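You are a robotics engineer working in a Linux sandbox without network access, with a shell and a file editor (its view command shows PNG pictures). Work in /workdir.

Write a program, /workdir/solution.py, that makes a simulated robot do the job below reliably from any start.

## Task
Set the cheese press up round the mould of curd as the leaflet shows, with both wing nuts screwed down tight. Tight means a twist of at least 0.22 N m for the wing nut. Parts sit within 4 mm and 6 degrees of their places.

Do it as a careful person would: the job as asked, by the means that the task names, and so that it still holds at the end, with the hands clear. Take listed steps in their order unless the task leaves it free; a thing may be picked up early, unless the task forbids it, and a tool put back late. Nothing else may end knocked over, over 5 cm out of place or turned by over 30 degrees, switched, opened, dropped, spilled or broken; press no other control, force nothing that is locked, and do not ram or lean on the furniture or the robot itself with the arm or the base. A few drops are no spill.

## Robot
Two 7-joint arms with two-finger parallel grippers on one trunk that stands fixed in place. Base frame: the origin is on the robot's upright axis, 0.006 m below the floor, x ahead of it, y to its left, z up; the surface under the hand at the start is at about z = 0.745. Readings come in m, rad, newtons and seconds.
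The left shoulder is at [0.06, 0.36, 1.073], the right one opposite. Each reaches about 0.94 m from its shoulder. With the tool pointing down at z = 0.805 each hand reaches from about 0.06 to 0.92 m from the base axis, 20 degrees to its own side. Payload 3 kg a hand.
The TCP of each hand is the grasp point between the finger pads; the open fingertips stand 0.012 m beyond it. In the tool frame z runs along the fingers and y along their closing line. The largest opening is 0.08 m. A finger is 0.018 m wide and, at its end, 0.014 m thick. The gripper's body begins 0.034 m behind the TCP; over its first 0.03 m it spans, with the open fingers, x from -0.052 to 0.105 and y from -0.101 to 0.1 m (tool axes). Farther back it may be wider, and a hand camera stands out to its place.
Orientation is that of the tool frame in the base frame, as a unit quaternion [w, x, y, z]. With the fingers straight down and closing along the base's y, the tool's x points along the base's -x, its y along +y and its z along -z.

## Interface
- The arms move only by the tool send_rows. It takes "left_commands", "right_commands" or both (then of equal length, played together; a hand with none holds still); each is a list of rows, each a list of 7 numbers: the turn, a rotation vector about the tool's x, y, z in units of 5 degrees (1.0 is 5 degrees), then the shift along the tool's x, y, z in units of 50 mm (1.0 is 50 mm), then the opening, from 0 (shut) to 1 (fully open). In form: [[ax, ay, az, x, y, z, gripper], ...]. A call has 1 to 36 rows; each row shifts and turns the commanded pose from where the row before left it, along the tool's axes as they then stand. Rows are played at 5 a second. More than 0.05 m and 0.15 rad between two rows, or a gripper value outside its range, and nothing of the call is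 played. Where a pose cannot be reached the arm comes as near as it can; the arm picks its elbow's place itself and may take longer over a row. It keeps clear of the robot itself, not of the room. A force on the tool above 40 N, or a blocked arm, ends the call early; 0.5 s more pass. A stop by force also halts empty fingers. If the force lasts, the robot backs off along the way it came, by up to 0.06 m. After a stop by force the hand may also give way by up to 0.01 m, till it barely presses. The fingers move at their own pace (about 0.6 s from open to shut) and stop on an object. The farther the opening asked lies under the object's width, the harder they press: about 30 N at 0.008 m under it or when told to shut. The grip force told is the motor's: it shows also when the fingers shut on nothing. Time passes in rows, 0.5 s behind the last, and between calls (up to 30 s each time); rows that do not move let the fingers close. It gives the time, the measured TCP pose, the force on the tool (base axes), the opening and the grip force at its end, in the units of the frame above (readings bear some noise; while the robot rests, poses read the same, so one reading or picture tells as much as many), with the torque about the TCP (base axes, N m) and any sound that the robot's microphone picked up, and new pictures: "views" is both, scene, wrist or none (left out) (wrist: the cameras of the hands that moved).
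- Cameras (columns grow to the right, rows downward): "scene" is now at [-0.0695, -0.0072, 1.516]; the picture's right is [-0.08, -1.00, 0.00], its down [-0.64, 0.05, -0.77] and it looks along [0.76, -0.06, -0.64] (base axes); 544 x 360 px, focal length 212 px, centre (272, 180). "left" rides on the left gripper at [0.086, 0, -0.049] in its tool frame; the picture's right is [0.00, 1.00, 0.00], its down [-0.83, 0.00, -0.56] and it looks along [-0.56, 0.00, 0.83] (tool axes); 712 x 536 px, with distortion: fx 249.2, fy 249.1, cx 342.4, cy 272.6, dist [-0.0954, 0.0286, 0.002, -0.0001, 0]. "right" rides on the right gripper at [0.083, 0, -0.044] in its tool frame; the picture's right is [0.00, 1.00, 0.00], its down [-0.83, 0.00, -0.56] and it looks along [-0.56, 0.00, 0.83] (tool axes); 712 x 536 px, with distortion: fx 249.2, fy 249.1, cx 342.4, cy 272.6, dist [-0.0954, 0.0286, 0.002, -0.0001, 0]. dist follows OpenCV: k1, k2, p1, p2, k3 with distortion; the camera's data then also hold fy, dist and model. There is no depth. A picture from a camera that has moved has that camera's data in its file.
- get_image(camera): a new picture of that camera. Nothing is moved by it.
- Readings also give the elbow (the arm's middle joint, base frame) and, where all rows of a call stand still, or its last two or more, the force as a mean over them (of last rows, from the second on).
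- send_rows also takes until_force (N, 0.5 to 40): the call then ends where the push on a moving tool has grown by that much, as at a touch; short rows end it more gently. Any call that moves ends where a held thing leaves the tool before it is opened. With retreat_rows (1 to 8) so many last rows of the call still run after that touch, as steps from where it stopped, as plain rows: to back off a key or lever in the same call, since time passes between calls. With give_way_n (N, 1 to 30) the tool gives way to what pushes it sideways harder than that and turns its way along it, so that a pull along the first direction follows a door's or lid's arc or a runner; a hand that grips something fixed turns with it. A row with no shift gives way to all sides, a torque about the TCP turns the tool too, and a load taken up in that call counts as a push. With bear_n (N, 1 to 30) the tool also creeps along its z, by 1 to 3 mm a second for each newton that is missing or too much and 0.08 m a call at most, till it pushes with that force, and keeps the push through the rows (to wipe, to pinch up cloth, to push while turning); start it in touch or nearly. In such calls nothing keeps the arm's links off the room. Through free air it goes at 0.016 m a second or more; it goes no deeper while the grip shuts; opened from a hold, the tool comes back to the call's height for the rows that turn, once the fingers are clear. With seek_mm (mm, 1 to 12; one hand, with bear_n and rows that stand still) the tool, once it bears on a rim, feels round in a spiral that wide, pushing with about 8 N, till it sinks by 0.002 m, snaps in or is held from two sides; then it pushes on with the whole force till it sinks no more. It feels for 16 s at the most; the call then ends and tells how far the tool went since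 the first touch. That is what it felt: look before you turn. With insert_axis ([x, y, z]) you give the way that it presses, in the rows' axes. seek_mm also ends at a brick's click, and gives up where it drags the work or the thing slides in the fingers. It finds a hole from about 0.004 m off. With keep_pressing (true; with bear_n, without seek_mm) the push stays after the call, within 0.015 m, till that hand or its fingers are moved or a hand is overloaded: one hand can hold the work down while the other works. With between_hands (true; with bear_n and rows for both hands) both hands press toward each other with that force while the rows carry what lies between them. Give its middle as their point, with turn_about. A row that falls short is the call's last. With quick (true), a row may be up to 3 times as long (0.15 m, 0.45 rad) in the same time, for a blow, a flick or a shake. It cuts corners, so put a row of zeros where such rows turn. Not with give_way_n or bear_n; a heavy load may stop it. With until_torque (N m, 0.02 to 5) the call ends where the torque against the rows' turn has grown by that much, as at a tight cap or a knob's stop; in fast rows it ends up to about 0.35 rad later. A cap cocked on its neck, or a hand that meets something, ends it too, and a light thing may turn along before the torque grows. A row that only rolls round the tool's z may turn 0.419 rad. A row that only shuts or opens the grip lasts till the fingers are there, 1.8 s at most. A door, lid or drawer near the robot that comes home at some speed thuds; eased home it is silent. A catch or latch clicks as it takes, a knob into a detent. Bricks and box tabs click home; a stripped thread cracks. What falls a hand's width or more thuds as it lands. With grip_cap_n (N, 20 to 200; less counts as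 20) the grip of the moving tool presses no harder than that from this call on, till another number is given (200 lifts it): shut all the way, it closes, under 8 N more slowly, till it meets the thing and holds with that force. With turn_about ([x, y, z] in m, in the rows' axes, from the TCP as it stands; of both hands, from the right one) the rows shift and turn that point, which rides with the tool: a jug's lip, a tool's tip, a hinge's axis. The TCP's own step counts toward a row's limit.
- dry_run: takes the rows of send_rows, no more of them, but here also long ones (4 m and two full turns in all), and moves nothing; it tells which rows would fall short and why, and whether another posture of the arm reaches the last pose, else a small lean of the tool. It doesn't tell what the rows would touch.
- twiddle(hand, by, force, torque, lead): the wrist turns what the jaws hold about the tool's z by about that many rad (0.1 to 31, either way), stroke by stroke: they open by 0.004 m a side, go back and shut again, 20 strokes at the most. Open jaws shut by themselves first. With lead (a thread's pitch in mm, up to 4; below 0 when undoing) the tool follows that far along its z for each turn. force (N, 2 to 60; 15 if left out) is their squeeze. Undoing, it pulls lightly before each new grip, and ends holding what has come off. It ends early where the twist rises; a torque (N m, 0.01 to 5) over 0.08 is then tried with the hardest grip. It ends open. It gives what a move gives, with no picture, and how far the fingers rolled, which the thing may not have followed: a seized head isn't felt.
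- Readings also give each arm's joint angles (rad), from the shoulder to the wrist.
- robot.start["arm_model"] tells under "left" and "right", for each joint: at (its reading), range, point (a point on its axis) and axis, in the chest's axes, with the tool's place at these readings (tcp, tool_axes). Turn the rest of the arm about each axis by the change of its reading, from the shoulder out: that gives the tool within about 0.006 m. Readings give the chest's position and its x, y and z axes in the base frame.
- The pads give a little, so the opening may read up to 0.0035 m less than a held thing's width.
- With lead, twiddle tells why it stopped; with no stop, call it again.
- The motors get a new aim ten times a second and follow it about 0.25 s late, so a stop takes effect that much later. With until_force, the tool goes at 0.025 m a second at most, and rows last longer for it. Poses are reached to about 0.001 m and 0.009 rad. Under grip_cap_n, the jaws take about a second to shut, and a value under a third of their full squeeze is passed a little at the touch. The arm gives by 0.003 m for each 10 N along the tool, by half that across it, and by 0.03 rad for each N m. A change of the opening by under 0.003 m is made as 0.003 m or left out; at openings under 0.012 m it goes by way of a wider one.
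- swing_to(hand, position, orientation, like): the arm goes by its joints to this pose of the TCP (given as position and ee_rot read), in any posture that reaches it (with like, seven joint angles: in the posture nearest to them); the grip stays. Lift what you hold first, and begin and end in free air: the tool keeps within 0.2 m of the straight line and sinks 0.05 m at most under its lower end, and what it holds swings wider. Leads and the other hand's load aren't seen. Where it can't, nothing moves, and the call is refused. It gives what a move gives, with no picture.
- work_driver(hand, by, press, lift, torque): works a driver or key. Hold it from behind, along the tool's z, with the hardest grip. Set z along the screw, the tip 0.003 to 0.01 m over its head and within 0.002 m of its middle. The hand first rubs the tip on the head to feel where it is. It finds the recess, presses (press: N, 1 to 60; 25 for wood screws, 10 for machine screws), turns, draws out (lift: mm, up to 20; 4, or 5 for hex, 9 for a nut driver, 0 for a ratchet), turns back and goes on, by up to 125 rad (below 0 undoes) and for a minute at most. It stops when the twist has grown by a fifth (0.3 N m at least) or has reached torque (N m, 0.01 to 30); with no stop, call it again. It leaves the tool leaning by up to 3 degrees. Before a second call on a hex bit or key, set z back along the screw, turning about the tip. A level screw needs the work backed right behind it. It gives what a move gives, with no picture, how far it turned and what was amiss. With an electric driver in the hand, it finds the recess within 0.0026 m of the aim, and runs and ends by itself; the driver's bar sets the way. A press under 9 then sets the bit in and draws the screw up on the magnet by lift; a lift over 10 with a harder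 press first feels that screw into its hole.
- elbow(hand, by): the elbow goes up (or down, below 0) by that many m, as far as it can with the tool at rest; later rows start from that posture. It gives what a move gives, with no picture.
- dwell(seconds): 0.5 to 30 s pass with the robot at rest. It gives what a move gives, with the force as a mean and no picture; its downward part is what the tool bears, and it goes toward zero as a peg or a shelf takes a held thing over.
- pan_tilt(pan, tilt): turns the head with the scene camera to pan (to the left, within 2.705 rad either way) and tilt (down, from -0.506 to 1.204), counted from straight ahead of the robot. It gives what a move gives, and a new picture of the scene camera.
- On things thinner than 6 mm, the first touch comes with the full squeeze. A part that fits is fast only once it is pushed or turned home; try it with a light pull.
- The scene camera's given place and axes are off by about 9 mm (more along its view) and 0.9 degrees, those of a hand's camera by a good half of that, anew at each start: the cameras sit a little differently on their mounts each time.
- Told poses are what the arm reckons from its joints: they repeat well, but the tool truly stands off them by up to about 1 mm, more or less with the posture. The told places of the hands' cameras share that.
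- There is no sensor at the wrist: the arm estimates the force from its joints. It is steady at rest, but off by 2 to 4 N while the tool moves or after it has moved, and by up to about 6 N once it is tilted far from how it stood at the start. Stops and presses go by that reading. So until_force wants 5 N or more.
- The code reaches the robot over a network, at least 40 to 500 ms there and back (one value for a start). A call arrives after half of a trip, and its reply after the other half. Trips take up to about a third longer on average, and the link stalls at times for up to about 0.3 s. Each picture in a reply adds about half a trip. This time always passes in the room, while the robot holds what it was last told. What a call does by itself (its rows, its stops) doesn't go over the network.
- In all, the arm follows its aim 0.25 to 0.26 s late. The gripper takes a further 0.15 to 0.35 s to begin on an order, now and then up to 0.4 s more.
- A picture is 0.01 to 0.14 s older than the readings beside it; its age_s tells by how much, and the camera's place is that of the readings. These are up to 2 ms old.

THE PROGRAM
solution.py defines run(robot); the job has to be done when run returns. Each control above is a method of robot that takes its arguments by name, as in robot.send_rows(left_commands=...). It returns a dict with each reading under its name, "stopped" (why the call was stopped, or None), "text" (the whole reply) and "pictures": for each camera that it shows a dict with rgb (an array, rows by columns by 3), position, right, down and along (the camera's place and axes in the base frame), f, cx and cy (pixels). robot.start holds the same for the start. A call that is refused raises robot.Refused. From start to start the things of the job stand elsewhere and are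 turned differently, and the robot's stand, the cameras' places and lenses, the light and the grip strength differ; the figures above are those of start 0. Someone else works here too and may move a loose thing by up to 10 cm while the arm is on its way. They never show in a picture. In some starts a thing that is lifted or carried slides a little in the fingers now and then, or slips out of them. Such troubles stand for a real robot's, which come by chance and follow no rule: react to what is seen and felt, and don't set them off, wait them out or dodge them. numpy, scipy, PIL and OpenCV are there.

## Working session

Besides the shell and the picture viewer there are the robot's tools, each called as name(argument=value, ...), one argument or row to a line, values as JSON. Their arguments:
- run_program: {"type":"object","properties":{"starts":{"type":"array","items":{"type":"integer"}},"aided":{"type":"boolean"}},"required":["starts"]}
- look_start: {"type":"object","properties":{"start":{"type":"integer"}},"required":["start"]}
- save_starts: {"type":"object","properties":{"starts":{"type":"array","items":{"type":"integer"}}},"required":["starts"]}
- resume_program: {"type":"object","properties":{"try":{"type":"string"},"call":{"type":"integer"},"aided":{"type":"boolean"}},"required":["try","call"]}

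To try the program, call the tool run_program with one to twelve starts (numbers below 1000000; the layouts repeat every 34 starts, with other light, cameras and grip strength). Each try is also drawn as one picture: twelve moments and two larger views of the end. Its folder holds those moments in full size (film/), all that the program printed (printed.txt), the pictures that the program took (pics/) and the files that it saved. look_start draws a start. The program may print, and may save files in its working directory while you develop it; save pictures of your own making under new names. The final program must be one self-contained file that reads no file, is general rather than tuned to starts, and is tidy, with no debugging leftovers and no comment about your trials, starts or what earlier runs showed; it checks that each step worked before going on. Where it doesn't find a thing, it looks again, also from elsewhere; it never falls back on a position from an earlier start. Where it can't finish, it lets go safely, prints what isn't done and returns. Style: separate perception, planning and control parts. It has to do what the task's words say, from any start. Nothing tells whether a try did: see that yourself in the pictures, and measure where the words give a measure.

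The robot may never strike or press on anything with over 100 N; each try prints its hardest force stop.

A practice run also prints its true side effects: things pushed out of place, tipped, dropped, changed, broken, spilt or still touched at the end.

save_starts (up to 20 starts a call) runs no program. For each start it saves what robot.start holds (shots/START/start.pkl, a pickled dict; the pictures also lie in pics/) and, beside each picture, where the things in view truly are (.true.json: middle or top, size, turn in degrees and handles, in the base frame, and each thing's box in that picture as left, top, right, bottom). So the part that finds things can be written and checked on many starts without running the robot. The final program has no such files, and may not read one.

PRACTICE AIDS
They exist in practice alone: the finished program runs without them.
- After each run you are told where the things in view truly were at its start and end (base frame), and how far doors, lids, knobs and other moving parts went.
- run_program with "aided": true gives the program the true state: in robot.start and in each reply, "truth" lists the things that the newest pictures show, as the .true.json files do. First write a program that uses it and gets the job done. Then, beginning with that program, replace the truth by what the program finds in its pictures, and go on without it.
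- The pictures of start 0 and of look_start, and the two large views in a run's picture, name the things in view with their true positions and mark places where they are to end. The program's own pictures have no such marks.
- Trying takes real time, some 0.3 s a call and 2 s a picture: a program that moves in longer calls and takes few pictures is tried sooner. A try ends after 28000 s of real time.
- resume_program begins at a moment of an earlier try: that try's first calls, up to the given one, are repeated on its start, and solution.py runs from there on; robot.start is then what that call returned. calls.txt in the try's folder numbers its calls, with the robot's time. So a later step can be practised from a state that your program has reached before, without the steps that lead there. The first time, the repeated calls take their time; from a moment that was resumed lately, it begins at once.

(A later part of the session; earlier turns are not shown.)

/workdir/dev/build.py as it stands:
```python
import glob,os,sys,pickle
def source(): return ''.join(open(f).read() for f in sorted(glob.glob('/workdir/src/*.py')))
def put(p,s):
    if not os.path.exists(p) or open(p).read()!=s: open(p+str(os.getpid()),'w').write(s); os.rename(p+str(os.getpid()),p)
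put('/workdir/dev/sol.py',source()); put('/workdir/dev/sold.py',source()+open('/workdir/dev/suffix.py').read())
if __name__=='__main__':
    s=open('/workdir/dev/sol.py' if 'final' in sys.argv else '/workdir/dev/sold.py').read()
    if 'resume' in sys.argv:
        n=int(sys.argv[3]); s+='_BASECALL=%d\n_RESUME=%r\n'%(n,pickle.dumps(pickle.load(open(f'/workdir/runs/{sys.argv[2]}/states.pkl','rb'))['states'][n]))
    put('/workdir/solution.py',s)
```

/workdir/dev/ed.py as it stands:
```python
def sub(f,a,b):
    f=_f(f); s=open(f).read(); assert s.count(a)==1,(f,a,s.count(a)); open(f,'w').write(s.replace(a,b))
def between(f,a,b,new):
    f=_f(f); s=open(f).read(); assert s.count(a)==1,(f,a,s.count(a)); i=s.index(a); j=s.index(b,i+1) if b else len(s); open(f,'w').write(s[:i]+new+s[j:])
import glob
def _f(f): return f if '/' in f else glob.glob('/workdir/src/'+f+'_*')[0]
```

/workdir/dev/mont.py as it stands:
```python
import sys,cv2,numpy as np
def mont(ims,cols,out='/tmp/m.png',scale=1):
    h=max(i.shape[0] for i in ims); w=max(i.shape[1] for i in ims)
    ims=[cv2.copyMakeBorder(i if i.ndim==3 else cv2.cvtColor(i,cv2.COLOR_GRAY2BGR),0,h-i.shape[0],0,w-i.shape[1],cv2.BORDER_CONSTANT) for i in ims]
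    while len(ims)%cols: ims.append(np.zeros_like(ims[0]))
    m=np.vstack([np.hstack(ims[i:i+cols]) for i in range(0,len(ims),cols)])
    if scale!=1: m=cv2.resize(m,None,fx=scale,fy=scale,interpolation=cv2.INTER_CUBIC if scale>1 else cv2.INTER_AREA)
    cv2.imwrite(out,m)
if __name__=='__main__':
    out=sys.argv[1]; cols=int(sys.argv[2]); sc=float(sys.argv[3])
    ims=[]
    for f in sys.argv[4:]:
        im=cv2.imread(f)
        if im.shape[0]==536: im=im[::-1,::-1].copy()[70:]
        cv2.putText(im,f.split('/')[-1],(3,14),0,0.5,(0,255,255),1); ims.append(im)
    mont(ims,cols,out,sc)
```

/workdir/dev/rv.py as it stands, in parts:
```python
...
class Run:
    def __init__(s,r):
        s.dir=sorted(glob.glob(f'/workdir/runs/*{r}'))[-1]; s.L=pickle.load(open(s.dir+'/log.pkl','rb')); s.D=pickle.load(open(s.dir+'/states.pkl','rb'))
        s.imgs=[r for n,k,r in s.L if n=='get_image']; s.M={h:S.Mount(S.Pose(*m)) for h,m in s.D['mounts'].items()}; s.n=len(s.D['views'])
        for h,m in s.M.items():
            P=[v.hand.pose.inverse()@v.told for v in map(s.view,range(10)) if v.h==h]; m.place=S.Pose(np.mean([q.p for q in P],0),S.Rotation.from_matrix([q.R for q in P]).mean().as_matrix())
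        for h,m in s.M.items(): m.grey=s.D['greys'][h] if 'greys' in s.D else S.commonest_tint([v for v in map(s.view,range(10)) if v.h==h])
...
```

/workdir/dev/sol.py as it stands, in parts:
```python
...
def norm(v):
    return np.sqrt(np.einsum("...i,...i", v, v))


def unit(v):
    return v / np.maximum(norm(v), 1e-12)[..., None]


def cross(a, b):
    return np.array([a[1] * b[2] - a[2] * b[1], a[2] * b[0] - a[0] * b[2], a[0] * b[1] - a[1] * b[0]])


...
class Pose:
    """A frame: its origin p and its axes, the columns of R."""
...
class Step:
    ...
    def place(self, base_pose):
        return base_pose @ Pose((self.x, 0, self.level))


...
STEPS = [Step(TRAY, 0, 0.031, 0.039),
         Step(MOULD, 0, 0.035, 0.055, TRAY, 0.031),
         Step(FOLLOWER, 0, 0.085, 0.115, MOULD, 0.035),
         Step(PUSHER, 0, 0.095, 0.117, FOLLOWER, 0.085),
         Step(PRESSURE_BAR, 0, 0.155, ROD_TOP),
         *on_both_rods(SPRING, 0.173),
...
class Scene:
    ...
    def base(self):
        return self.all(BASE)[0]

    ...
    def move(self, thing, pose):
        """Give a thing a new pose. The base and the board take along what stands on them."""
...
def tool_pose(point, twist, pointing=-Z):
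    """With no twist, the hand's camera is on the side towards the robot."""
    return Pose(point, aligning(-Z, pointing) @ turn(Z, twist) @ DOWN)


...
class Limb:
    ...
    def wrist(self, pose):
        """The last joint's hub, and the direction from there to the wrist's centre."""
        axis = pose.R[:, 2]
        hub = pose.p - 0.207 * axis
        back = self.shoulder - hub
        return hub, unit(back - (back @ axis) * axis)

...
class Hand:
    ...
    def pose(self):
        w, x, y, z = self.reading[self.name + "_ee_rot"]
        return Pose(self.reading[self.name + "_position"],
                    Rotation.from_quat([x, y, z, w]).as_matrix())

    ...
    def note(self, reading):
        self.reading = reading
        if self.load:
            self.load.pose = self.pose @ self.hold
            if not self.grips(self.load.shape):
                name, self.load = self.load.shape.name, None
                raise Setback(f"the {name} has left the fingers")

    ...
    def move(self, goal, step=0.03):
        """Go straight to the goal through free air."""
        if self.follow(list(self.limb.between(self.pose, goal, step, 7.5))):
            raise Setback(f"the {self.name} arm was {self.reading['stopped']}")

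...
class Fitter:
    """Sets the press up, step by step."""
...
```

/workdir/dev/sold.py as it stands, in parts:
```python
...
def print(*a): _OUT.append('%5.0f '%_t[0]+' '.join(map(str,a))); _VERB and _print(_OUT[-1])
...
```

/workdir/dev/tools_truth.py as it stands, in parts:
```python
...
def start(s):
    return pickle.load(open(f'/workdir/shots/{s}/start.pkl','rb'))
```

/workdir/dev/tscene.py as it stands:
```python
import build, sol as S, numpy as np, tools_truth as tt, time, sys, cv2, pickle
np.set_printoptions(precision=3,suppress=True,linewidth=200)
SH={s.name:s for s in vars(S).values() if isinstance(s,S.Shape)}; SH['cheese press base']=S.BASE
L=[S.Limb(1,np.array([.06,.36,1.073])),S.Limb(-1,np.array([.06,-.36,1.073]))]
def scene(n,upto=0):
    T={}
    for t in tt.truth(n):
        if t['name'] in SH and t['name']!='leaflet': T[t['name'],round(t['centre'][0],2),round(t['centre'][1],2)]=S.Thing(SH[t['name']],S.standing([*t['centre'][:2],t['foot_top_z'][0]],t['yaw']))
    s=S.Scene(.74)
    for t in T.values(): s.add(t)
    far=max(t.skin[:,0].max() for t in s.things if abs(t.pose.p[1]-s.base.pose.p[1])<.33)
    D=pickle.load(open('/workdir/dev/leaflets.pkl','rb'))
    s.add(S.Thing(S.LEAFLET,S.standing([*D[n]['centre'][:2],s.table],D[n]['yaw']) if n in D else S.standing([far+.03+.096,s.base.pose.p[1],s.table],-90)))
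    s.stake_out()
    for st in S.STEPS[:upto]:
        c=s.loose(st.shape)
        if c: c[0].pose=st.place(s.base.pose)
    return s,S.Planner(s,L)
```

```bash
cd /workdir/dev && W=230 ./lg 019_start0 | grep -v 'homed\|measure wing\|shut 0.016[0-3]'
```

```text
    0 == tighten wing nut 0.088 call 622
    0  screw_down (742.5 -11.8 984.8) False
 1055   shut 0.0 22.0
 1062   touch (-0.4 0.2 8.3) [-2.7, 0.6, 2.3]
 1081   screw 2.5 right at 238.5 [('top', np.float64(212.2), -105.0, 0), ('win', np.float64(238.2), -104.0, 0), ('win', np.float64(238.2), 75.0, 0)]
 1141    # twiddle ['fingers rolled: 9.425', 'strokes: 5']
 1161   screw 2.5 right at 236.4 [('top', np.float64(212.2), -105.0, 0), ('win', np.float64(238.2), -105.0, 0), ('win', np.float64(237.2), 14.0, 0)]
 1237    # twiddle ['fingers rolled: 9.809', 'strokes: 7']
 1256   screw 2.5 right at 236.1 [('top', np.float64(212.2), -105.0, 0), ('win', np.float64(238.2), -104.0, 0), ('win', np.float64(235.2), -154.0, 0)]
 1326    # twiddle ['fingers rolled: 9.076', 'strokes: 6']
 1346   screw 2.0 right at 234.0 [('top', np.float64(212.2), -105.0, 0), ('win', np.float64(238.2), -104.0, 0), ('win', np.float64(233.2), -159.0, 0)]
 1418    # twiddle ['fingers rolled: 10.018', 'strokes: 7']
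 1424  screw_down (698.8 -182.0 984.8) True
 1429   shut 0.0 22.0
 1434   touch (-0.7 -0.9 8.2) [-4.6, -0.6, 5.8]
 1453   screw 2.5 right at 239.2 [('top', np.float64(212.2), -105.0, 0), ('win', np.float64(238.2), -104.0, 0), ('win', np.float64(232.2), 21.0, 0)]
 1519    # twiddle ['fingers rolled: 15.01', 'strokes: 5']
 1540   screw 2.5 right at 236.4 [('top', np.float64(212.2), -105.0, 0), ('win', np.float64(236.2), -85.0, 0), ('win', np.float64(232.2), 21.0, 0)]
 1600    # twiddle ['fingers rolled: 15.708', 'strokes: 6']
 1623   screw 2.5 right at 233.8 [('top', np.float64(212.2), -105.0, 0), ('win', np.float64(233.2), -86.0, 0), ('win', np.float64(232.2), 21.0, 0)]
 1690    # twiddle ['fingers rolled: 15.708', 'strokes: 7']
 1711   screw 2.5 right at 232.1 [('top', np.float64(212.2), -105.0, 0), ('win', np.float64(231.2), -49.0, 0), ('win', np.float64(232.2), 20.0, 0)]
 1764    # twiddle ['fingers rolled: 4.957', 'strokes: 6', 'stopped: the twist at the wrist rose to the torque asked for']
 1769   shut 0.0241 30.0
 1771   squeeze 0.76
 1774  screw_down (743.6 -11.3 977.1) True
 1778   shut 0.0 22.0
 1783   touch (-0.1 0.7 8.4) [-0.8, 0.3, 4.5]
 1802   screw 2.5 right at 233.0 [('top', np.float64(211.2), -106.0, 1), ('win', np.float64(230.2), 26.0, 0), ('win', np.float64(232.2), 20.0, 0)]
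 1868    # twiddle ['fingers rolled: 7.61', 'strokes: 6']
 1884   screw 2.5 right at 231.9 [('top', np.float64(211.2), -106.0, 0), ('win', np.float64(230.2), 26.0, 0), ('win', np.float64(231.2), 116.0, 0)]
 1921    # twiddle ['fingers rolled: 1.85', 'strokes: 5', 'stopped: the twist at the wrist rose to the torque asked for']
 1927   shut 0.0241 29.4
 1929   squeeze 0.99
 1932 == install gauge pin 0 call 776
 1932  take R (0.0, 0.0) lean 0 cost 0.0 twist 45
 1944   measure gauge pin [32] (-0.1 -0.6 0.0) 0.0° ev 1.20  T (0.5 0.3 0.8) 
 1946   measure gauge pin [33] (-0.1 -0.0 0.0) -0.0° ev 1.43  T (0.4 0.3 0.8) 
 1953   shut 0.015 29.9
 1953   hold [34] (0.3 -0.0 -0.0) 0.0° ag 0.78>0.78  T (0.1 0.4 1.1) 
 1964   hold [35] (0.0 -0.0 0.0) -0.0° ag 0.51>0.51  T (-0.2 -0.6 0.1) 
 1966   hold [36] (-0.0 -0.0 -0.0) 0.0° ag 0.49>0.49  T (0.3 -0.2 0.9) 
 1966   measure top bar [35, 36] (-4.3 7.0 0.1) -6.2° ev 0.83  T (3.8 7.3 1.8) yaw 0.3
 1972   touch (-0.1 0.1 7.8) [1.9, -0.5, -0.3]
 1972   hold [37] (0.0 -0.0 -0.0) 0.0° ag 0.51>0.51  T (0.1 -0.8 1.1) 
 1972   entered False (0.1 0.0 -0.9) lean 0.2
 1974   hold [38] (-0.0 0.0 -0.0) 0.0° ag 0.49>0.49  T (0.0 -0.1 0.8) 
 1979   touch (0.0 -0.2 8.4) [0.3, 0.1, 0.5]
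 1979   hold [39] (0.0 0.0 -0.0) -0.0° ag 0.49>0.49  T (0.0 0.1 1.2) 
 1979   entered False (-0.8 -0.3 -1.1) lean 0.3
 1981   hold [40] (-0.0 -0.0 -0.0) 0.0° ag 0.47>0.47  T (0.1 -0.1 0.1) 
 1983   hold [41] (0.0 -0.0 -0.0) 0.0° ag 0.51>0.51  T (0.4 -1.0 1.1) 
 1986   hold [42] (0.0 -0.0 -0.0) -0.0° ag 0.48>0.48  T (-0.6 -0.6 0.3) 
 1986   measure top bar [41, 42] (-4.3 7.5 0.1) -6.2° ev 0.82  T (3.8 7.8 1.7) yaw 0.3
 1992   touch (-0.2 0.2 7.3) [0.0, -1.9, 2.6]
 1992   hold [43] (0.0 -0.0 -0.0) -0.0° ag 0.49>0.49  T (0.3 -0.6 1.2) 
 1992   entered False (-0.5 -0.1 -1.2) lean 0.2
 1994   hold [44] (-0.0 0.0 -0.0) 0.0° ag 0.46>0.46  T (-0.6 -0.9 0.2) 
 2000   touch (0.3 0.2 7.9) [0.0, -0.2, 1.3]
 2000   hold [45] (-0.0 -0.0 -0.0) 0.0° ag 0.50>0.50  T (-0.2 0.3 1.1) 
 2000   entered False (0.7 0.8 -1.2) lean 0.2
 2002   hold [46] = ag 0.47>0.47  T (0.5 -0.2 0.5) 
 2004   hold [47] (-0.0 0.0 -0.0) 0.0° ag 0.52>0.52  T (0.1 -0.7 1.0) yaw 0.0 tilt 1
 2006   hold [48] (-0.0 0.0 -0.0) 0.0° ag 0.48>0.48  T (0.4 -0.3 0.6) yaw 0.0 tilt 1
 2006   measure top bar [47, 48] (-5.1 5.3 0.2) -6.2° ev 0.80  T (3.0 5.6 1.8) yaw 0.3
 2013   touch (0.2 -0.5 7.4) [-0.2, -1.8, 1.8]
 2013   hold [49] (-0.0 -0.0 -0.0) 0.0° ag 0.50>0.50  T (-0.5 -0.4 1.0) yaw 0.0 tilt 1
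 2013   entered False (-1.4 -0.7 -1.2) lean 0.2
 2015   hold [50] (0.0 -0.0 -0.0) 0.0° ag 0.47>0.47  T (0.5 -0.1 1.0) yaw 0.0 tilt 1
 2021   touch (0.1 0.3 8.3) [-0.1, 0.9, 0.8]
 2021   hold [51] (-0.0 -0.0 -0.0) -0.0° ag 0.48>0.48  T (0.4 -0.6 0.8) yaw 0.0 tilt 1
 2021   entered False (1.4 -0.8 -1.4) lean 0.2
 2024   hold [52] (-0.0 -0.0 -0.0) -0.0° ag 0.46>0.46  T (0.4 -0.9 0.3) yaw 0.0 tilt 1
 2026   hold [53] (0.0 -0.0 -0.0) 0.0° ag 0.51>0.51  T (-0.7 -0.5 1.1) yaw 0.0 tilt 1
 2028   hold [54] (0.0 0.0 -0.0) -0.0° ag 0.48>0.48  T (0.0 0.1 0.2) 
 2028   measure top bar [53, 54] (-5.3 5.3 0.0) -6.2° ev 0.82  T (2.8 6.6 1.7) yaw 0.3
 2034   touch (0.0 0.0 8.3) [0.6, 0.1, 1.3]
 2034   hold [55] (-0.0 0.0 -0.0) 0.0° ag 0.48>0.48  T (-0.3 -0.5 1.0) 
 2034   entered False (1.0 1.2 -1.1) lean 0.3
 2036   hold [56] (-0.0 -0.0 -0.0) 0.0° ag 0.47>0.47  T (0.3 -0.3 0.7) 
 2041   touch (0.0 -0.1 7.2) [1.3, 1.4, 1.7]
 2041   hold [57] (-0.0 -0.0 -0.0) -0.0° ag 0.49>0.49  T (0.0 -0.5 1.1) yaw 0.0 tilt 1
 2041   entered False (-0.7 -1.8 -1.0) lean 0.5
 2044   hold [58] (0.0 -0.0 -0.0) 0.0° ag 0.47>0.47  T (0.3 -0.5 0.7) yaw 0.0 tilt 1
 2044 SETBACK the gauge pin won't go home
 2053   touch (0.6 -0.7 9.7) [1.1, -0.4, 1.5]
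 2068   relocate gauge pin True (-2.7 1.0 0.0) -0°  T (-0.2 -0.3 0.8) 
 2068 == install gauge pin 0 call 875
 2068  take R (0.0, 0.0) lean 0 cost 0.2 twist -0
 2079   measure gauge pin [62] (0.7 -0.1 0.0) 0.0° ev 1.62  T (0.4 -0.4 0.8) 
 2081   measure gauge pin [63] (-0.2 0.3 0.0) -0.0° ev 1.78  T (0.2 -0.1 0.8) 
 2088   shut 0.0148 29.9
 2088   hold [64] (0.1 -0.0 -0.0) 0.0° ag 0.84>0.84  T (0.4 -0.2 0.4) 
 2098   hold [65] (0.0 0.0 -0.0) 0.0° ag 0.68>0.68  T (0.6 -0.2 -0.0) 
 2100   hold [66] (-0.0 -0.0 -0.0) 0.0° ag 0.71>0.71  T (0.6 -0.4 0.0) 
 2100   measure top bar [65, 66] (-5.0 5.3 0.1) -6.2° ev 0.81  T (3.0 6.6 1.8) yaw 0.3
 2106   touch (0.2 0.0 8.1) [0.7, 1.1, 2.5]
 2106   hold [67] (-0.0 0.0 0.0) -0.0° ag 0.68>0.68  T (0.0 0.2 0.8) 
 2106   entered False (-0.1 -0.3 -1.4) lean 0.2
 2109   hold [68] (-0.0 -0.0 0.0) -0.0° ag 0.68>0.68  T (-0.1 0.0 0.2) 
 2115   touch (-0.1 0.0 7.3) [1.4, 0.7, -0.5]
 2115   hold [69] (0.0 -0.0 -0.0) -0.0° ag 0.67>0.67  T (0.5 0.4 0.8) 
 2115   entered False (0.3 -0.3 -1.3) lean 0.2
 2117   hold [70] (-0.0 -0.0 -0.0) 0.0° ag 0.69>0.69  T (0.3 0.4 0.2) 
 2119   hold [71] (0.0 0.0 -0.0) -0.0° ag 0.68>0.68  T (0.5 -0.1 0.6) 
 2122   hold [72] (-0.0 -0.0 -0.0) -0.0° ag 0.71>0.71  T (0.0 -0.1 0.3) 
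 2122   measure top bar [71, 72] (-4.8 6.6 0.2) -6.2° ev 0.82  T (3.3 8.0 1.9) yaw 0.3
 2128   touch (-0.1 -0.3 6.8) [1.9, 0.2, 3.7]
 2128   hold [73] (-0.0 0.0 -0.0) -0.0° ag 0.68>0.68  T (-0.1 0.4 0.7) 
 2128   entered False (0.6 -0.3 -1.6) lean 0.1
 2130   hold [74] (0.0 -0.0 -0.0) -0.0° ag 0.68>0.68  T (0.1 -0.2 -0.1) 
 2135   touch (0.3 -0.4 7.7) [0.9, 1.6, 2.0]
 2135   hold [75] (0.0 -0.0 -0.0) 0.0° ag 0.68>0.68  T (0.4 -0.2 0.6) 
 2135   entered False (0.1 1.1 -1.6) lean 0.3
 2138   hold [76] (-0.0 0.0 -0.0) 0.0° ag 0.68>0.68  T (0.2 -0.0 0.8) 
 2140   hold [77] (0.0 0.0 -0.0) -0.0° ag 0.68>0.68  T (0.2 0.3 0.2) 
 2142   hold [78] (0.0 -0.0 -0.0) -0.0° ag 0.70>0.70  T (-0.0 0.3 0.2) 
 2142   measure top bar [77, 78] (-5.1 4.9 0.1) -6.2° ev 0.82  T (3.0 6.3 1.7) yaw 0.3
 2148   touch (-0.3 0.0 7.1) [-1.0, -0.9, 2.3]
 2148   hold [79] (-0.0 -0.0 -0.0) -0.0° ag 0.66>0.66  T (-0.3 -0.3 0.7) 
 2148   entered False (-1.3 -0.4 -1.5) lean 0.1
 2150   hold [80] (0.0 0.0 -0.0) -0.0° ag 0.68>0.68  T (-0.4 0.2 -0.1) 
 2155   touch (-0.1 -0.5 6.6) [0.5, 0.3, 2.2]
 2155   hold [81] (-0.0 -0.0 -0.0) -0.0° ag 0.68>0.68  T (0.2 0.3 0.5) 
 2155   entered False (1.4 -0.9 -1.7) lean 0.2
 2158   hold [82] (0.0 -0.0 -0.0) -0.0° ag 0.68>0.68  T (-0.2 -0.3 0.5) 
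 2160   hold [83] (-0.0 -0.0 -0.0) 0.0° ag 0.67>0.67  T (-0.1 0.5 -0.1) 
 2162   hold [84] (0.0 -0.0 -0.0) 0.0° ag 0.71>0.71  T (-0.5 -0.0 0.1) yaw 0.0 tilt 1
 2162   measure top bar [83, 84] (-5.1 5.6 0.1) -6.2° ev 0.81  T (3.0 6.9 1.8) yaw 0.3
 2168   touch (-0.2 -0.1 7.2) [0.1, -0.5, 0.7]
 2168   hold [85] (0.0 -0.0 -0.0) 0.0° ag 0.67>0.67  T (0.2 -0.4 0.6) 
 2168   entered False (-1.0 0.9 -1.6) lean 0.1
 2170   hold [86] (-0.0 0.0 -0.0) -0.0° ag 0.66>0.66  T (0.3 0.4 -0.3) 
 2175   touch (-0.1 -0.1 7.7) [0.8, 0.8, 3.0]
 2175   hold [87] (-0.0 -0.0 -0.0) 0.0° ag 0.66>0.66  T (0.7 0.2 0.4) 
 2175   entered False (-0.5 -1.6 -1.6) lean 0.1
 2178   hold [88] (0.0 -0.0 -0.0) -0.0° ag 0.68>0.68  T (0.6 0.3 0.1) 
 2178 SETBACK the gauge pin won't go home
 2187   touch (-0.0 0.5 9.4) [0.4, 0.2, 2.6]
 2202   relocate gauge pin True (-1.6 -0.5 0.0) -0°  T (-0.3 -0.2 0.8) 
 2202 == install gauge pin 0 call 970
 2202  take R (0.0, 0.0) lean 0 cost 0.2 twist -0
 2213   measure gauge pin [92] (0.3 0.2 0.0) 0.0° ev 1.64  T (-0.0 0.0 0.8) 
 2215   measure gauge pin [93] (-0.2 0.1 0.0) -0.0° ev 1.78  T (-0.2 0.1 0.8) 
 2223   shut 0.0151 30.1
 2223   hold [94] (0.2 -0.0 -0.0) 0.0° ag 0.84>0.84  T (-1.0 -0.3 1.1) 
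 2233   hold [95] (0.0 0.0 -0.0) 0.0° ag 0.62>0.62  T (0.6 -0.4 0.8) 
 2235   hold [96] (-0.0 0.0 -0.0) -0.0° ag 0.69>0.69  T (-0.2 -0.1 0.6) 
 2235   measure top bar [95, 96] (-4.9 6.2 0.2) -6.2° ev 0.81  T (3.2 7.5 1.8) yaw 0.3
 2242   touch (-0.3 -0.1 7.7) [-0.7, 1.2, 0.9]
 2242   hold [97] (-0.0 0.0 -0.0) -0.0° ag 0.63>0.63  T (0.5 -0.1 1.2) 
 2242   entered False (-0.2 0.7 -1.1) lean 0.3
 2244   hold [98] (0.0 -0.0 -0.0) -0.0° ag 0.64>0.64  T (0.3 -0.7 1.0) 
 2249   touch (-0.6 0.5 7.5) [1.5, 0.2, 1.5]
 2249   hold [99] (0.0 0.0 -0.0) 0.0° ag 0.63>0.63  T (-0.3 -0.2 0.7) 
 2249   entered False (-0.6 1.1 -1.0) lean 0.1
 2251   hold [100] (0.0 0.0 -0.0) 0.0° ag 0.63>0.63  T (-0.1 -0.0 0.7) 
 2254   hold [101] (-0.0 0.0 -0.0) 0.0° ag 0.64>0.64  T (0.4 -0.7 1.0) yaw 0.0 tilt 1
 2256   hold [102] (0.0 -0.0 -0.0) -0.0° ag 0.67>0.67  T (0.6 -0.2 0.7) 
 2256   measure top bar [101, 102] (-4.9 5.8 0.2) -6.2° ev 0.79  T (3.2 7.2 1.9) yaw 0.3
 2262   touch (0.1 0.2 7.9) [-0.3, -0.8, 1.9]
 2262   hold [103] (0.0 0.0 -0.0) 0.0° ag 0.62>0.62  T (0.3 -0.6 1.0) 
 2262   entered False (1.0 -0.6 -1.4) lean 0.1
 2264   hold [104] (-0.0 -0.0 -0.0) 0.0° ag 0.62>0.62  T (-0.3 -0.5 0.2) yaw 0.0 tilt 1
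 2270   touch (0.3 -0.1 8.6) [0.2, 0.1, 2.8]
 2270   hold [105] (0.0 -0.0 -0.0) -0.0° ag 0.62>0.62  T (-0.4 -0.2 1.0) 
 2270   entered False (0.6 0.9 -1.1) lean 0.1
 2273   hold [106] (0.0 -0.0 -0.0) 0.0° ag 0.63>0.63  T (0.5 -0.6 0.6) 
 2275   hold [107] (0.0 -0.0 -0.0) 0.0° ag 0.63>0.63  T (0.1 -0.5 0.2) 
 2277   hold [108] (0.0 -0.0 -0.0) -0.0° ag 0.67>0.67  T (-0.1 -0.2 0.9) 
 2277   measure top bar [107, 108] (-5.2 5.2 0.0) -6.2° ev 0.82  T (2.9 6.6 1.7) yaw 0.3
 2284   touch (0.0 0.9 8.8) [0.8, -1.8, 1.8]
 2284   hold [109] (-0.0 -0.0 -0.0) -0.0° ag 0.63>0.63  T (-0.1 -0.8 1.1) yaw 0.0 tilt 1
 2284   entered False (-0.9 -0.2 -1.0) lean 0.4
 2286   hold [110] (-0.0 0.0 -0.0) -0.0° ag 0.64>0.64  T (-0.2 -0.4 0.9) yaw 0.0 tilt 1
 2291   touch (-0.4 0.3 8.4) [0.9, -2.4, 3.1]
 2291   hold [111] (0.0 -0.0 -0.0) -0.0° ag 0.62>0.62  T (0.6 -0.5 0.9) 
 2291   entered False (1.7 0.3 -0.9) lean 0.1
 2293   hold [112] (0.0 -0.0 -0.0) 0.0° ag 0.64>0.64  T (0.5 -0.3 1.0) 
 2295   hold [113] (0.0 0.0 -0.0) -0.0° ag 0.63>0.63  T (0.1 -0.4 0.2) 
 2297   hold [114] (-0.0 -0.0 -0.0) 0.0° ag 0.66>0.66  T (-0.3 -0.5 0.6) 
 2297   measure top bar [113, 114] (-5.0 5.2 0.2) -6.2° ev 0.81  T (3.1 6.6 1.8) yaw 0.3
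 2304   touch (-0.3 0.0 7.8) [-0.5, -1.3, 1.8]
 2304   hold [115] (0.0 -0.0 -0.0) 0.0° ag 0.62>0.62  T (0.2 -0.4 1.0) yaw 0.0 tilt 1
 2304   entered False (-1.2 1.3 -1.2) lean 0.5
 2306   hold [116] (-0.0 -0.0 -0.0) 0.0° ag 0.59>0.59  T (0.2 -0.2 0.4) yaw 0.0 tilt 1
 2312   touch (0.0 0.3 7.3) [-0.9, -0.8, 2.0]
 2312   hold [117] (0.0 -0.0 -0.0) -0.0° ag 0.62>0.62  T (0.2 -0.3 0.7) 
 2312   entered False (0.1 -1.7 -1.1) lean 0.1
 2314   hold [118] (-0.0 -0.0 -0.0) -0.0° ag 0.63>0.63  T (0.3 -0.7 0.7) 
 2314 SETBACK the gauge pin won't go home
 2324   touch (-0.4 0.4 9.8) [-0.8, 1.3, 1.3]
 2339   relocate gauge pin True (-0.6 0.1 0.0) -0°  T (-0.3 0.2 0.8) 
 2339 == install gauge pin 0 call 1066
 2339  take R (0.0, 0.0) lean 0 cost 0.2 twist -0
 2350   measure gauge pin [122] (0.5 -0.3 0.0) 0.0° ev 1.63  T (0.2 -0.0 0.8) 
 2351   measure gauge pin [123] (-0.4 0.1 0.0) -0.0° ev 1.74  T (-0.3 0.1 0.8) 
 2358   shut 0.0151 30.0
 2358   hold [124] (0.1 0.0 -0.0) 0.0° ag 0.84>0.84  T (-0.0 -0.1 1.3) 
 2368   hold [125] (0.0 0.0 -0.0) 0.0° ag 0.65>0.65  T (0.2 -0.3 0.5) 
 2370   hold [126] (-0.0 -0.0 -0.0) -0.0° ag 0.69>0.69  T (0.2 -0.2 1.2) yaw 0.0 tilt 1
 2370   measure top bar [125, 126] (-4.7 6.1 0.2) -6.2° ev 0.81  T (3.4 7.5 1.8) yaw 0.3
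 2376   touch (0.1 -0.3 8.4) [-0.5, 0.0, 1.8]
 2376   hold [127] (-0.0 0.0 -0.0) 0.0° ag 0.65>0.65  T (0.3 -0.4 1.3) 
 2376   entered False (-0.1 0.1 -0.8) lean 0.2
 2379   hold [128] (-0.0 0.0 -0.0) 0.0° ag 0.66>0.66  T (0.5 -0.5 0.5) 
 2384   touch (0.0 -0.3 8.8) [0.4, 0.4, 1.3]
 2384   hold [129] (0.0 -0.0 -0.0) -0.0° ag 0.65>0.65  T (0.3 -0.2 1.6) 
 2384   entered False (-0.4 -0.5 -0.9) lean 0.4
 2387   hold [130] (0.0 -0.0 -0.0) 0.0° ag 0.67>0.67  T (0.4 -0.3 1.3) 
 2389   hold [131] (0.0 -0.0 -0.0) 0.0° ag 0.64>0.64  T (-0.3 -0.0 1.1) 
 2391   hold [132] (-0.0 -0.0 -0.0) -0.0° ag 0.69>0.69  T (0.8 -0.4 0.2) 
 2391   measure top bar [131, 132] (-5.1 5.1 0.2) -6.2° ev 0.81  T (3.0 6.4 1.8) yaw 0.3
 2397   touch (-0.4 0.2 7.4) [0.0, 0.6, 2.3]
 2397   hold [133] (-0.0 -0.0 -0.0) -0.0° ag 0.65>0.65  T (0.5 -0.9 1.3) 
 2397   entered False (1.1 -1.1 -1.0) lean 0.5
 2400   hold [134] (-0.0 0.0 -0.0) 0.0° ag 0.67>0.67  T (0.3 -0.0 1.3) 
 2406   touch (0.3 -0.2 8.0) [0.8, 1.2, 2.5]
 2406   hold [135] (0.0 -0.0 -0.0) 0.0° ag 0.64>0.64  T (0.9 -0.1 1.0) 
 2406   entered False (1.5 0.9 -0.8) lean 0.4
 2408   hold [136] (0.0 -0.0 -0.0) 0.0° ag 0.66>0.66  T (0.6 0.3 1.1) 
 2410   hold [137] (0.0 0.0 -0.0) 0.0° ag 0.64>0.64  T (0.5 -0.3 0.6) 
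 2412   hold [138] (-0.0 -0.0 -0.0) 0.0° ag 0.68>0.68  T (0.4 -0.0 0.6) 
 2412   measure top bar [137, 138] (-5.2 5.1 0.2) -6.2° ev 0.81  T (2.9 6.5 1.8) yaw 0.3
 2418   touch (-0.2 -0.3 8.1) [-0.5, -1.4, 1.3]
 2418   hold [139] (0.0 0.0 -0.0) 0.0° ag 0.64>0.64  T (-0.1 -0.4 1.0) 
 2418   entered False (-1.2 0.2 -0.9) lean 0.1
 2420   hold [140] (-0.0 0.0 -0.0) 0.0° ag 0.66>0.66  T (0.2 -0.6 1.2) 
 2425   touch (0.0 -0.4 7.4) [0.3, 0.0, 2.2]
 2425   hold [141] (0.0 -0.0 -0.0) -0.0° ag 0.63>0.63  T (0.4 -0.4 1.3) 
 2425   entered False (0.7 -1.0 -1.1) lean 0.1
 2428   hold [142] (-0.0 -0.0 -0.0) -0.0° ag 0.65>0.65  T (-0.1 -0.3 1.1) 
 2430   hold [143] (-0.0 0.0 -0.0) -0.0° ag 0.64>0.64  T (0.8 -0.7 1.3) 
 2432   hold [144] (-0.0 -0.0 0.0) -0.0° ag 0.68>0.68  T (0.1 -0.1 0.4) 
 2432   measure top bar [143, 144] (-4.8 5.7 0.3) -6.2° ev 0.81  T (3.3 7.0 1.9) yaw 0.3
 2438   touch (-0.5 0.2 8.8) [0.2, -0.3, 0.2]
 2438   hold [145] (0.0 -0.0 -0.0) 0.0° ag 0.64>0.64  T (0.6 0.2 1.1) 
 2438   entered False (-0.9 1.2 -1.0) lean 0.1
 2440   hold [146] (0.0 -0.0 -0.0) -0.0° ag 0.64>0.64  T (-0.1 0.3 0.9) 
 2446   touch (0.3 -0.4 8.2) [0.0, 0.4, 2.4]
 2446   hold [147] (0.0 -0.0 -0.0) -0.0° ag 0.64>0.64  T (0.4 -0.6 1.2) 
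 2446   entered False (0.1 -1.5 -1.1) lean 0.3
 2448   hold [148] (-0.0 -0.0 -0.0) -0.0° ag 0.66>0.66  T (0.3 0.3 1.2) 
 2448 SETBACK the gauge pin won't go home
 2457   shut 0.0 22.3
 2464   touch (-0.4 0.4 8.6) [0.5, 0.7, 3.5]
 2466 EXP 0.38
 2467    # send_rows ['heard: thud']
 2469 lds_tight(hand,nut); hand.move(hand.pose+0.045*Z,0.015); nut.pose=s.measure(nut,[hand.look()],0.005)
    ~~~~~~^^^^^^^^^^^^^^^^^^^^^^^^^^^^^^^^
  File "solution.py", line 1687, in grip
    hand.set_gap(HANDLING[thing.shape].gap)
    ~~~~~~~~~~~~^^^^^^^^^^^^^^^^^^^^^^^^^^^
  File "solution.py", line 1939, in f
    r=o(*a,**k)
  File "solution.py", line 1499, in set_gap
    self.follow([self.pose] * 2)
    ~~~~~~~~~~~^^^^^^^^^^^^^^^^^
  File "solution.py", line 1476, in follow
    self.note(self.robot.send_rows(**{self.name + "_commands": rows[start:start + 36]},
    ~~~~~~~~~^^^^^^^^^^^^^^^^^^^^^^^^^^^^^^^^^^^^^^^^^^^^^^^^^^^^^^^^^^^^^^^^^^^^^^^^^^
                                   **options))
                                   ^^^^^^^^^^^
  File "solution.py", line 1466, in note
    raise Setback(f"the {name} has left the fingers")
<run_path>.Setback: the gauge pin has left the fingers

 2469 real 3747 s, cpu 34 s
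```

View /workdir/runs/019_start0/film.png

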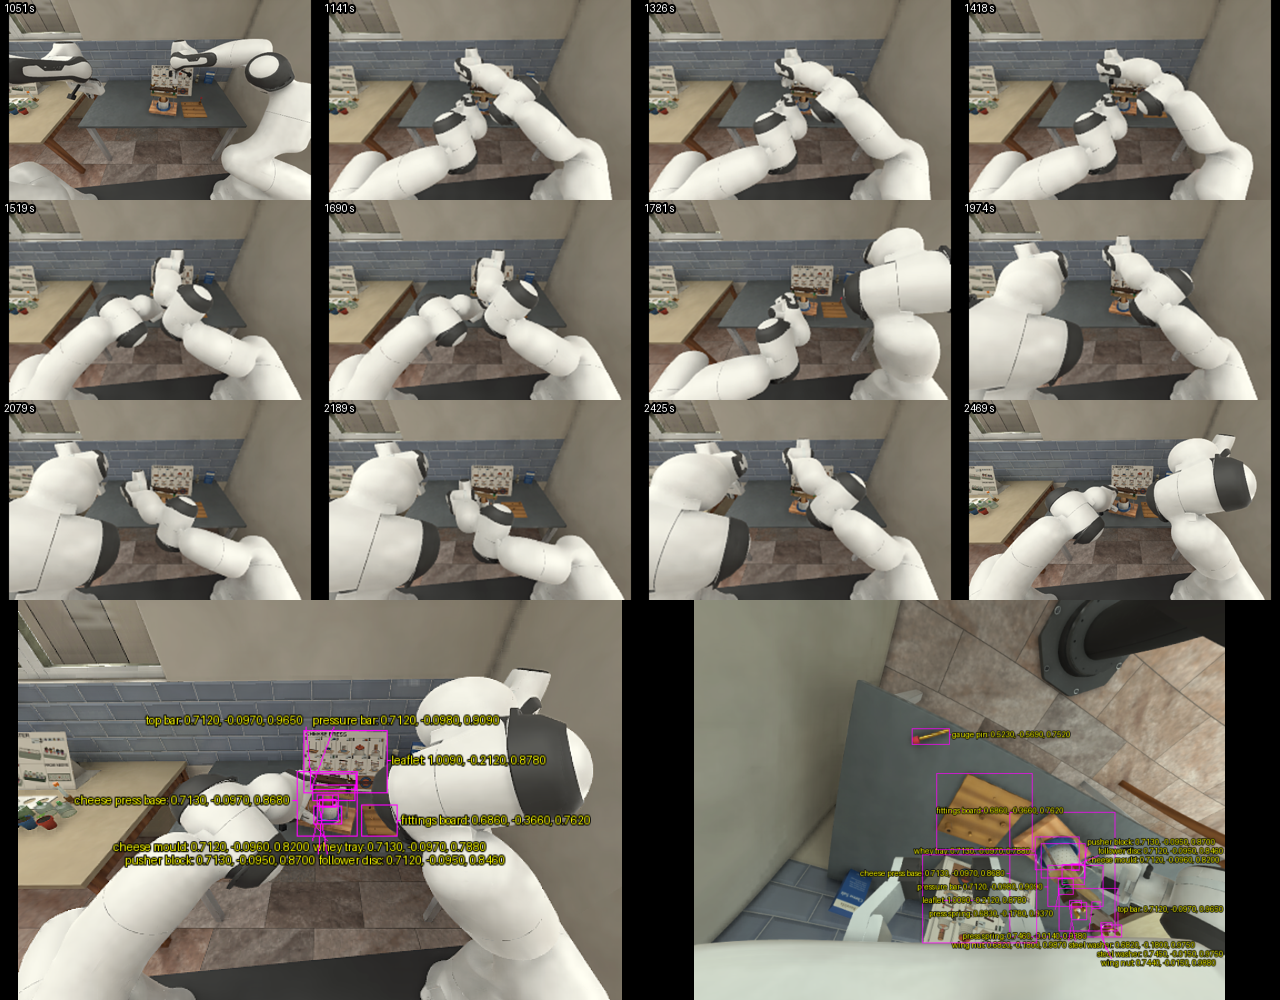

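```bash
cd /workdir/dev && cat > elb.py <<'E'
from rv import *
from tscene import L as LB
for r in sys.argv[1].split(','):
  R=Run(r); last={}; print(r)
  for n,k,x in R.L:
    if 'left_elbow' not in x: continue
    for h,l in zip(('left','right'),LB):
        w,a,b,c=x[h+'_ee_rot']; P=S.Pose(x[h+'_position'],S.Rotation.from_quat([a,b,c,w]).as_matrix()); hub,back=l.wrist(P); line=S.unit(hub+.088*back-l.shoulder)
        e=np.array(x[h+'_elbow'])-l.shoulder; e-=line*(e@line); up=S.unit(S.Z-line[2]*line); sw=np.degrees(np.arctan2(-l.side*e@np.cross(line,up),e@up))
        if abs(sw-last.get(h,0))>float(sys.argv[2]): last[h]=sw; print('%.0f%s%s:%.0f'%(x['time_s'],h[0],'T'*(n=='twiddle'),sw),end=' ')
  print()
E
python elb.py 017_start0,017_start2,017_start4,019_start0 22; python - <<'E'
from rv import *
R=Run('019_start0')
for n,k,x in R.L:
    if n=='twiddle' or n=='start' or x.get('time_s',0)>2466: print(x['time_s'],x['left_joint angles'],x['right_joint angles'])
E
```

```text
017_start0
306l:26 358l:-12 364l:12 394r:27 815r:-17 823l:-10 834l:12 837r:25 953r:-3 958l:-13 968l:13 977r:27 1135rT:5 1148r:28 1215rT:1 1228r:24 1271rT:-2 1561r:21 1587rT:-3 1758r:20 
017_start2
411r:23 621r:-2 1138l:25 1182l:-22 1238l:39 1316l:-12 
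017_start4
272l:33 313l:7 369r:22 516r:-2 566r:21 591r:-6 622r:26 667r:-11 688r:23 
numpy/_core/fromnumeric.py:3860: RuntimeWarning: Mean of empty slice.
  return _methods._mean(a, axis=axis, dtype=dtype,
numpy/_core/_methods.py:144: RuntimeWarning: invalid value encountered in scalar divide
  ret = ret.dtype.type(ret / rcount)
Traceback (most recent call last):
  File "/workdir/dev/elb.py", line 4, in <module>
    R=Run(r); last={}; print(r)
  File "/workdir/dev/rv.py", line 12, in __init__
    P=[v.hand.pose.inverse()@v.told for v in map(s.view,range(10)) if v.h==h]; m.place=S.Pose(np.mean([q.p for q in P],0),S.Rotation.from_matrix([q.R for q in P]).mean().as_matrix())
                                                                                                                          ~~~~~~~~~~~~~~~~~~~~~~^^^^^^^^^^^^^^^^^^
  File "scipy/spatial/transform/_rotation.pyx", line 1128, in scipy.spatial.transform._rotation.Rotation.from_matrix
ValueError: Expected `matrix` to have shape (3, 3) or (N, 3, 3), got (0,)
numpy/_core/fromnumeric.py:3860: RuntimeWarning: Mean of empty slice.
  return _methods._mean(a, axis=axis, dtype=dtype,
numpy/_core/_methods.py:144: RuntimeWarning: invalid value encountered in scalar divide
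  ret = ret.dtype.type(ret / rcount)
Traceback (most recent call last):
  File "<stdin>", line 2, in <module>
  File "/workdir/dev/rv.py", line 12, in __init__
    P=[v.hand.pose.inverse()@v.told for v in map(s.view,range(10)) if v.h==h]; m.place=S.Pose(np.mean([q.p for q in P],0),S.Rotation.from_matrix([q.R for q in P]).mean().as_matrix())
                                                                                                                          ~~~~~~~~~~~~~~~~~~~~~~^^^^^^^^^^^^^^^^^^
  File "scipy/spatial/transform/_rotation.pyx", line 1128, in scipy.spatial.transform._rotation.Rotation.from_matrix
ValueError: Expected `matrix` to have shape (3, 3) or (N, 3, 3), got (0,)
```

```bash
cd /workdir/dev && python - <<'E'
from ed import *
sub('/workdir/dev/rv.py',"""        for h,m in s.M.items():
            P=""","""        st=[*s.D['states'].values(),{}][0]
        for i,(h,m) in enumerate(s.M.items()):
            if 'places' in st: m.place=S.Pose(*st['places'][i]); continue
            P=""")
E
python elb.py 019_start0 22; python - <<'E'
from rv import *
R=Run('019_start0')
for n,k,x in R.L:
    if n=='twiddle' and x['time_s']//100 in (11,15,19) or n=='start' or x.get('time_s',0)>2468: print(x['time_s'],x['left_joint angles'],x['right_joint angles'])
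x=Run('017_start0').L[0][2]['arm_model']
for h in x:
    print(h); 
    for k,v in x[h].items(): print(' ',k,np.round(v,3).tolist())
E
```

```text
019_start0
1051r:35 1060l:-34 1070r:-38 1237rT:-15 1246r:-56 1336r:-24 1429r:28 1441r:-27 1519rT:-67 1531r:-34 1600rT:-63 1612r:-16 1690rT:-61 1702r:-23 1764rT:-51 1780l:-60 1793r:-28 1925r:-53 2461l:-34 
1050.9 [0.592, -0.393, -0.504, 2.354, -0.208, 1.145, -0.147] [-0.572, 0.634, 1.077, 1.607, -0.578, 1.255, -0.712]
1140.7 [1.419, 1.26, -0.981, 1.73, 2.84, 0.541, -2.674] [-2.241, -0.97, 2.32, 1.009, 0.674, 1.395, 0.483]
1518.9 [1.063, 1.018, -0.468, 1.655, 1.325, -0.065, -1.372] [-1.871, -1.098, 1.674, 1.618, 1.093, 1.447, 1.717]
1599.7 [1.052, 1.012, -0.454, 1.655, 1.311, -0.075, -1.367] [-1.878, -1.037, 1.73, 1.625, 1.026, 1.398, 1.22]
1920.7 [1.482, 1.368, -1.059, 1.73, 2.831, 0.559, -2.527] [-2.189, -1.026, 2.187, 1.007, 0.784, 1.428, -1.489]
2468.8 [1.108, 0.932, -0.675, 1.707, 1.887, 0.541, -1.705] [-1.742, -0.716, 1.134, 2.213, 0.654, 1.335, -1.253]
left
  at [0.234, 0.208, 0.086, 1.855, -0.02, 1.079, 0.329]
  range [[-2.862, 2.862], [-1.728, 1.728], [-2.862, 2.862], [0.105, 3.037], [-2.862, 2.862], [-0.576, 3.124], [-3.648, 2.077]]
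  point [[0.06, 0.36, 0.0], [0.06, 0.36, 0.0], [0.124, 0.345, 0.309], [0.2, 0.319, 0.292], [0.558, 0.199, 0.184], [0.558, 0.199, 0.184], [0.641, 0.171, 0.076]]
  axis [[0.0, 0.0, -1.0], [0.232, 0.973, 0.0], [-0.201, 0.048, -0.978], [0.313, 0.95, -0.018], [-0.834, 0.284, 0.472], [0.322, 0.947, -0.001], [0.0, 0.0, 1.0]]Traceback (most recent call last):
  File "<stdin>", line 8, in <module>
    return _wrapfunc(a, 'round', decimals=decimals, out=out)
    return _wrapit(obj, method, *args, **kwds)
    result = getattr(arr, method)(*args, **kwds)
numpy._core._exceptions._UFuncOutputCastingError: Cannot cast ufunc 'multiply' output from dtype('float64') to dtype('bool') with casting rule 'same_kind'
```

```bash
cd /workdir/dev && python - <<'E'
from rv import *
R=Run('019_start0')
for n,k,x in R.L:
    if x.get('time_s',9999)<1075: print(x['time_s'],[a[:4] for a in k],x['right_position'],x['right_joint angles'],x['left_joint angles'] if 'left_commands' in k else '')
for r in ('017_start0','017_start2','017_start4'):
  R=Run(r)
  for h in ('left','right'):
    q=np.array([x[h+'_joint angles'] for n,k,x in R.L if 'left_elbow' in x]); print(r,h,q.min(0),q.max(0))
x=R.L[0][2]['arm_model']['right']; print(x['at'],x['range'],np.round(x['axis'],2).tolist())
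E
```

```text
1050.9 [] [0.6982, -0.1832, 1.0443] [-0.572, 0.634, 1.077, 1.607, -0.578, 1.255, -0.712] 
1054.9 ['righ'] [0.4993, -0.5359, 1.1] [-2.328, 0.539, 2.093, 2.239, -0.487, 1.234, -0.339] 
1059.8 ['left'] [0.4996, -0.536, 1.0998] [-2.327, 0.538, 2.091, 2.238, -0.487, 1.234, -0.339] [1.222, 0.962, -0.757, 1.747, 2.861, 0.438, -3.047]
1062.5 ['left', 'unti'] [0.4992, -0.5364, 1.0998] [-2.328, 0.539, 2.091, 2.239, -0.489, 1.234, -0.339] [1.429, 1.257, -0.984, 1.749, 2.852, 0.548, -2.684]
1064.4 ['left', 'bear', 'keep'] [0.4992, -0.536, 1.1] [-2.327, 0.539, 2.091, 2.238, -0.489, 1.234, -0.339] [1.421, 1.258, -0.979, 1.735, 2.841, 0.539, -2.677]
1069.5 ['righ'] [0.7103, 0.0276, 1.0575] [-2.213, -0.888, 2.374, 0.942, 0.571, 1.496, -0.984] 
1071.3 ['righ'] [0.7436, -0.0119, 1.0441] [-2.309, -0.944, 2.375, 0.873, 0.599, 1.504, -1.033] 
1074.7 ['righ', 'unti'] [0.7436, -0.011, 1.0073] [-2.295, -0.939, 2.419, 0.969, 0.571, 1.407, -1.052] 
017_start0 left [-0.25 -0.39 -0.69  0.74 -0.52 -0.41 -2.69] [1.22 1.45 0.52 2.37 0.74 1.45 1.33]
017_start0 right [-1.22 -0.38 -0.17  0.7  -0.8   0.45 -2.76] [0.6  1.35 1.24 2.44 0.26 1.55 1.68]
017_start2 left [-1.02 -0.47 -0.17  0.73 -0.62  0.37 -3.41] [0.38 1.36 1.04 2.51 0.76 1.36 1.49]
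017_start2 right [-0.3  -0.46 -0.45  0.69 -0.55  0.45 -2.92] [0.66 1.38 0.49 2.62 0.17 1.49 0.42]
017_start4 left [-0.35 -0.33 -0.09  0.84 -0.3   0.33 -2.07] [0.31 1.36 0.65 2.61 0.05 1.28 0.59]
017_start4 right [-0.61 -0.38 -0.18  0.81 -0.64  0.43 -3.08] [0.47 1.3  0.7  2.42 0.18 1.36 0.39]
[0.1035, -0.37385, 0.08866, 2.41658, 0.03543, 1.09851, 0.17034] [[-2.86234, 2.86234], [-1.72788, 1.72788], [-2.86234, 2.86234], [0.10472, 3.03687], [-2.86234, 2.86234], [-0.57596, 3.12414], [-3.64774, 2.07694]] [[0.0, 0.0, 1.0], [-0.1, 0.99, 0.0], [-0.36, -0.04, 0.93], [-0.18, 0.98, -0.03], [0.88, 0.15, -0.46], [-0.17, 0.99, -0.0], [-0.0, -0.0, -1.0]]
```

```bash
cd /workdir/dev && python - <<'E'
from tscene import *
for n in range(34):
    sc,P=scene(n,0); o=[]
    for st,l in zip(S.STEPS[10:12],L):
        p=st.place(sc.base.pose).p
        for h in (.014,.06):
            hub,back=l.wrist(S.tool_pose(p+h*S.Z,0)); o.append(S.norm(hub+.088*back-l.shoulder))
    if max(o)>.69: print(n,np.array(o),sc.base.pose.p,sc.base.pose.yaw)
E
python build.py; cat > ../solution.py <<'E'
E
cat sol.py > ../solution.py; cat >> ../solution.py <<'E'

def run(robot):
    F=Fitter(robot); h=F.hands[1]
    def show(t): r=h.reading; print(t,r['time_s'],r['right_joint angles'],r['right_position'],r['stopped'])
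    def go(x,y,z,tw): h.move(tool_pose((x,y,z),tw)); show('go')
    for rest in (0.5,0.68):
        go(.62,-.36,1.08,86); go(.74,-.01,1.06,75); go(.62,-.3,1.08,0); go(.7,-.18,1.06,-20)
        h.note(robot.elbow(hand='right',by=-0.03)); show('down')
        go(rest,-.5,1.1,20)
        h.note(robot.elbow(hand='right',by=0.3)); show('up'); print(h.reading['text'][-120:])
        go(.74,-.01,1.06,75)
        h.note(robot.elbow(hand='right',by=0.3)); show('up')
        go(rest,-.5,1.1,20)
        q=list(robot.start['right_joint angles']); q[0]=q[2]=q[4]=0
        h.note(robot.swing_to(hand='right',position=h.reading['right_position'],orientation=h.reading['right_ee_rot'],like=q)); show('swing')
E
```

```text
0 [0.703 0.713 0.59  0.602] [ 0.721 -0.097  0.745] -105.00000000000001
16 [0.562 0.575 0.688 0.698] [0.697 0.076 0.747] -65.0
22 [0.682 0.691 0.544 0.556] [ 0.684 -0.114  0.733] -108.0
27 [0.56  0.572 0.681 0.69 ] [0.695 0.096 0.732] -73.0
```

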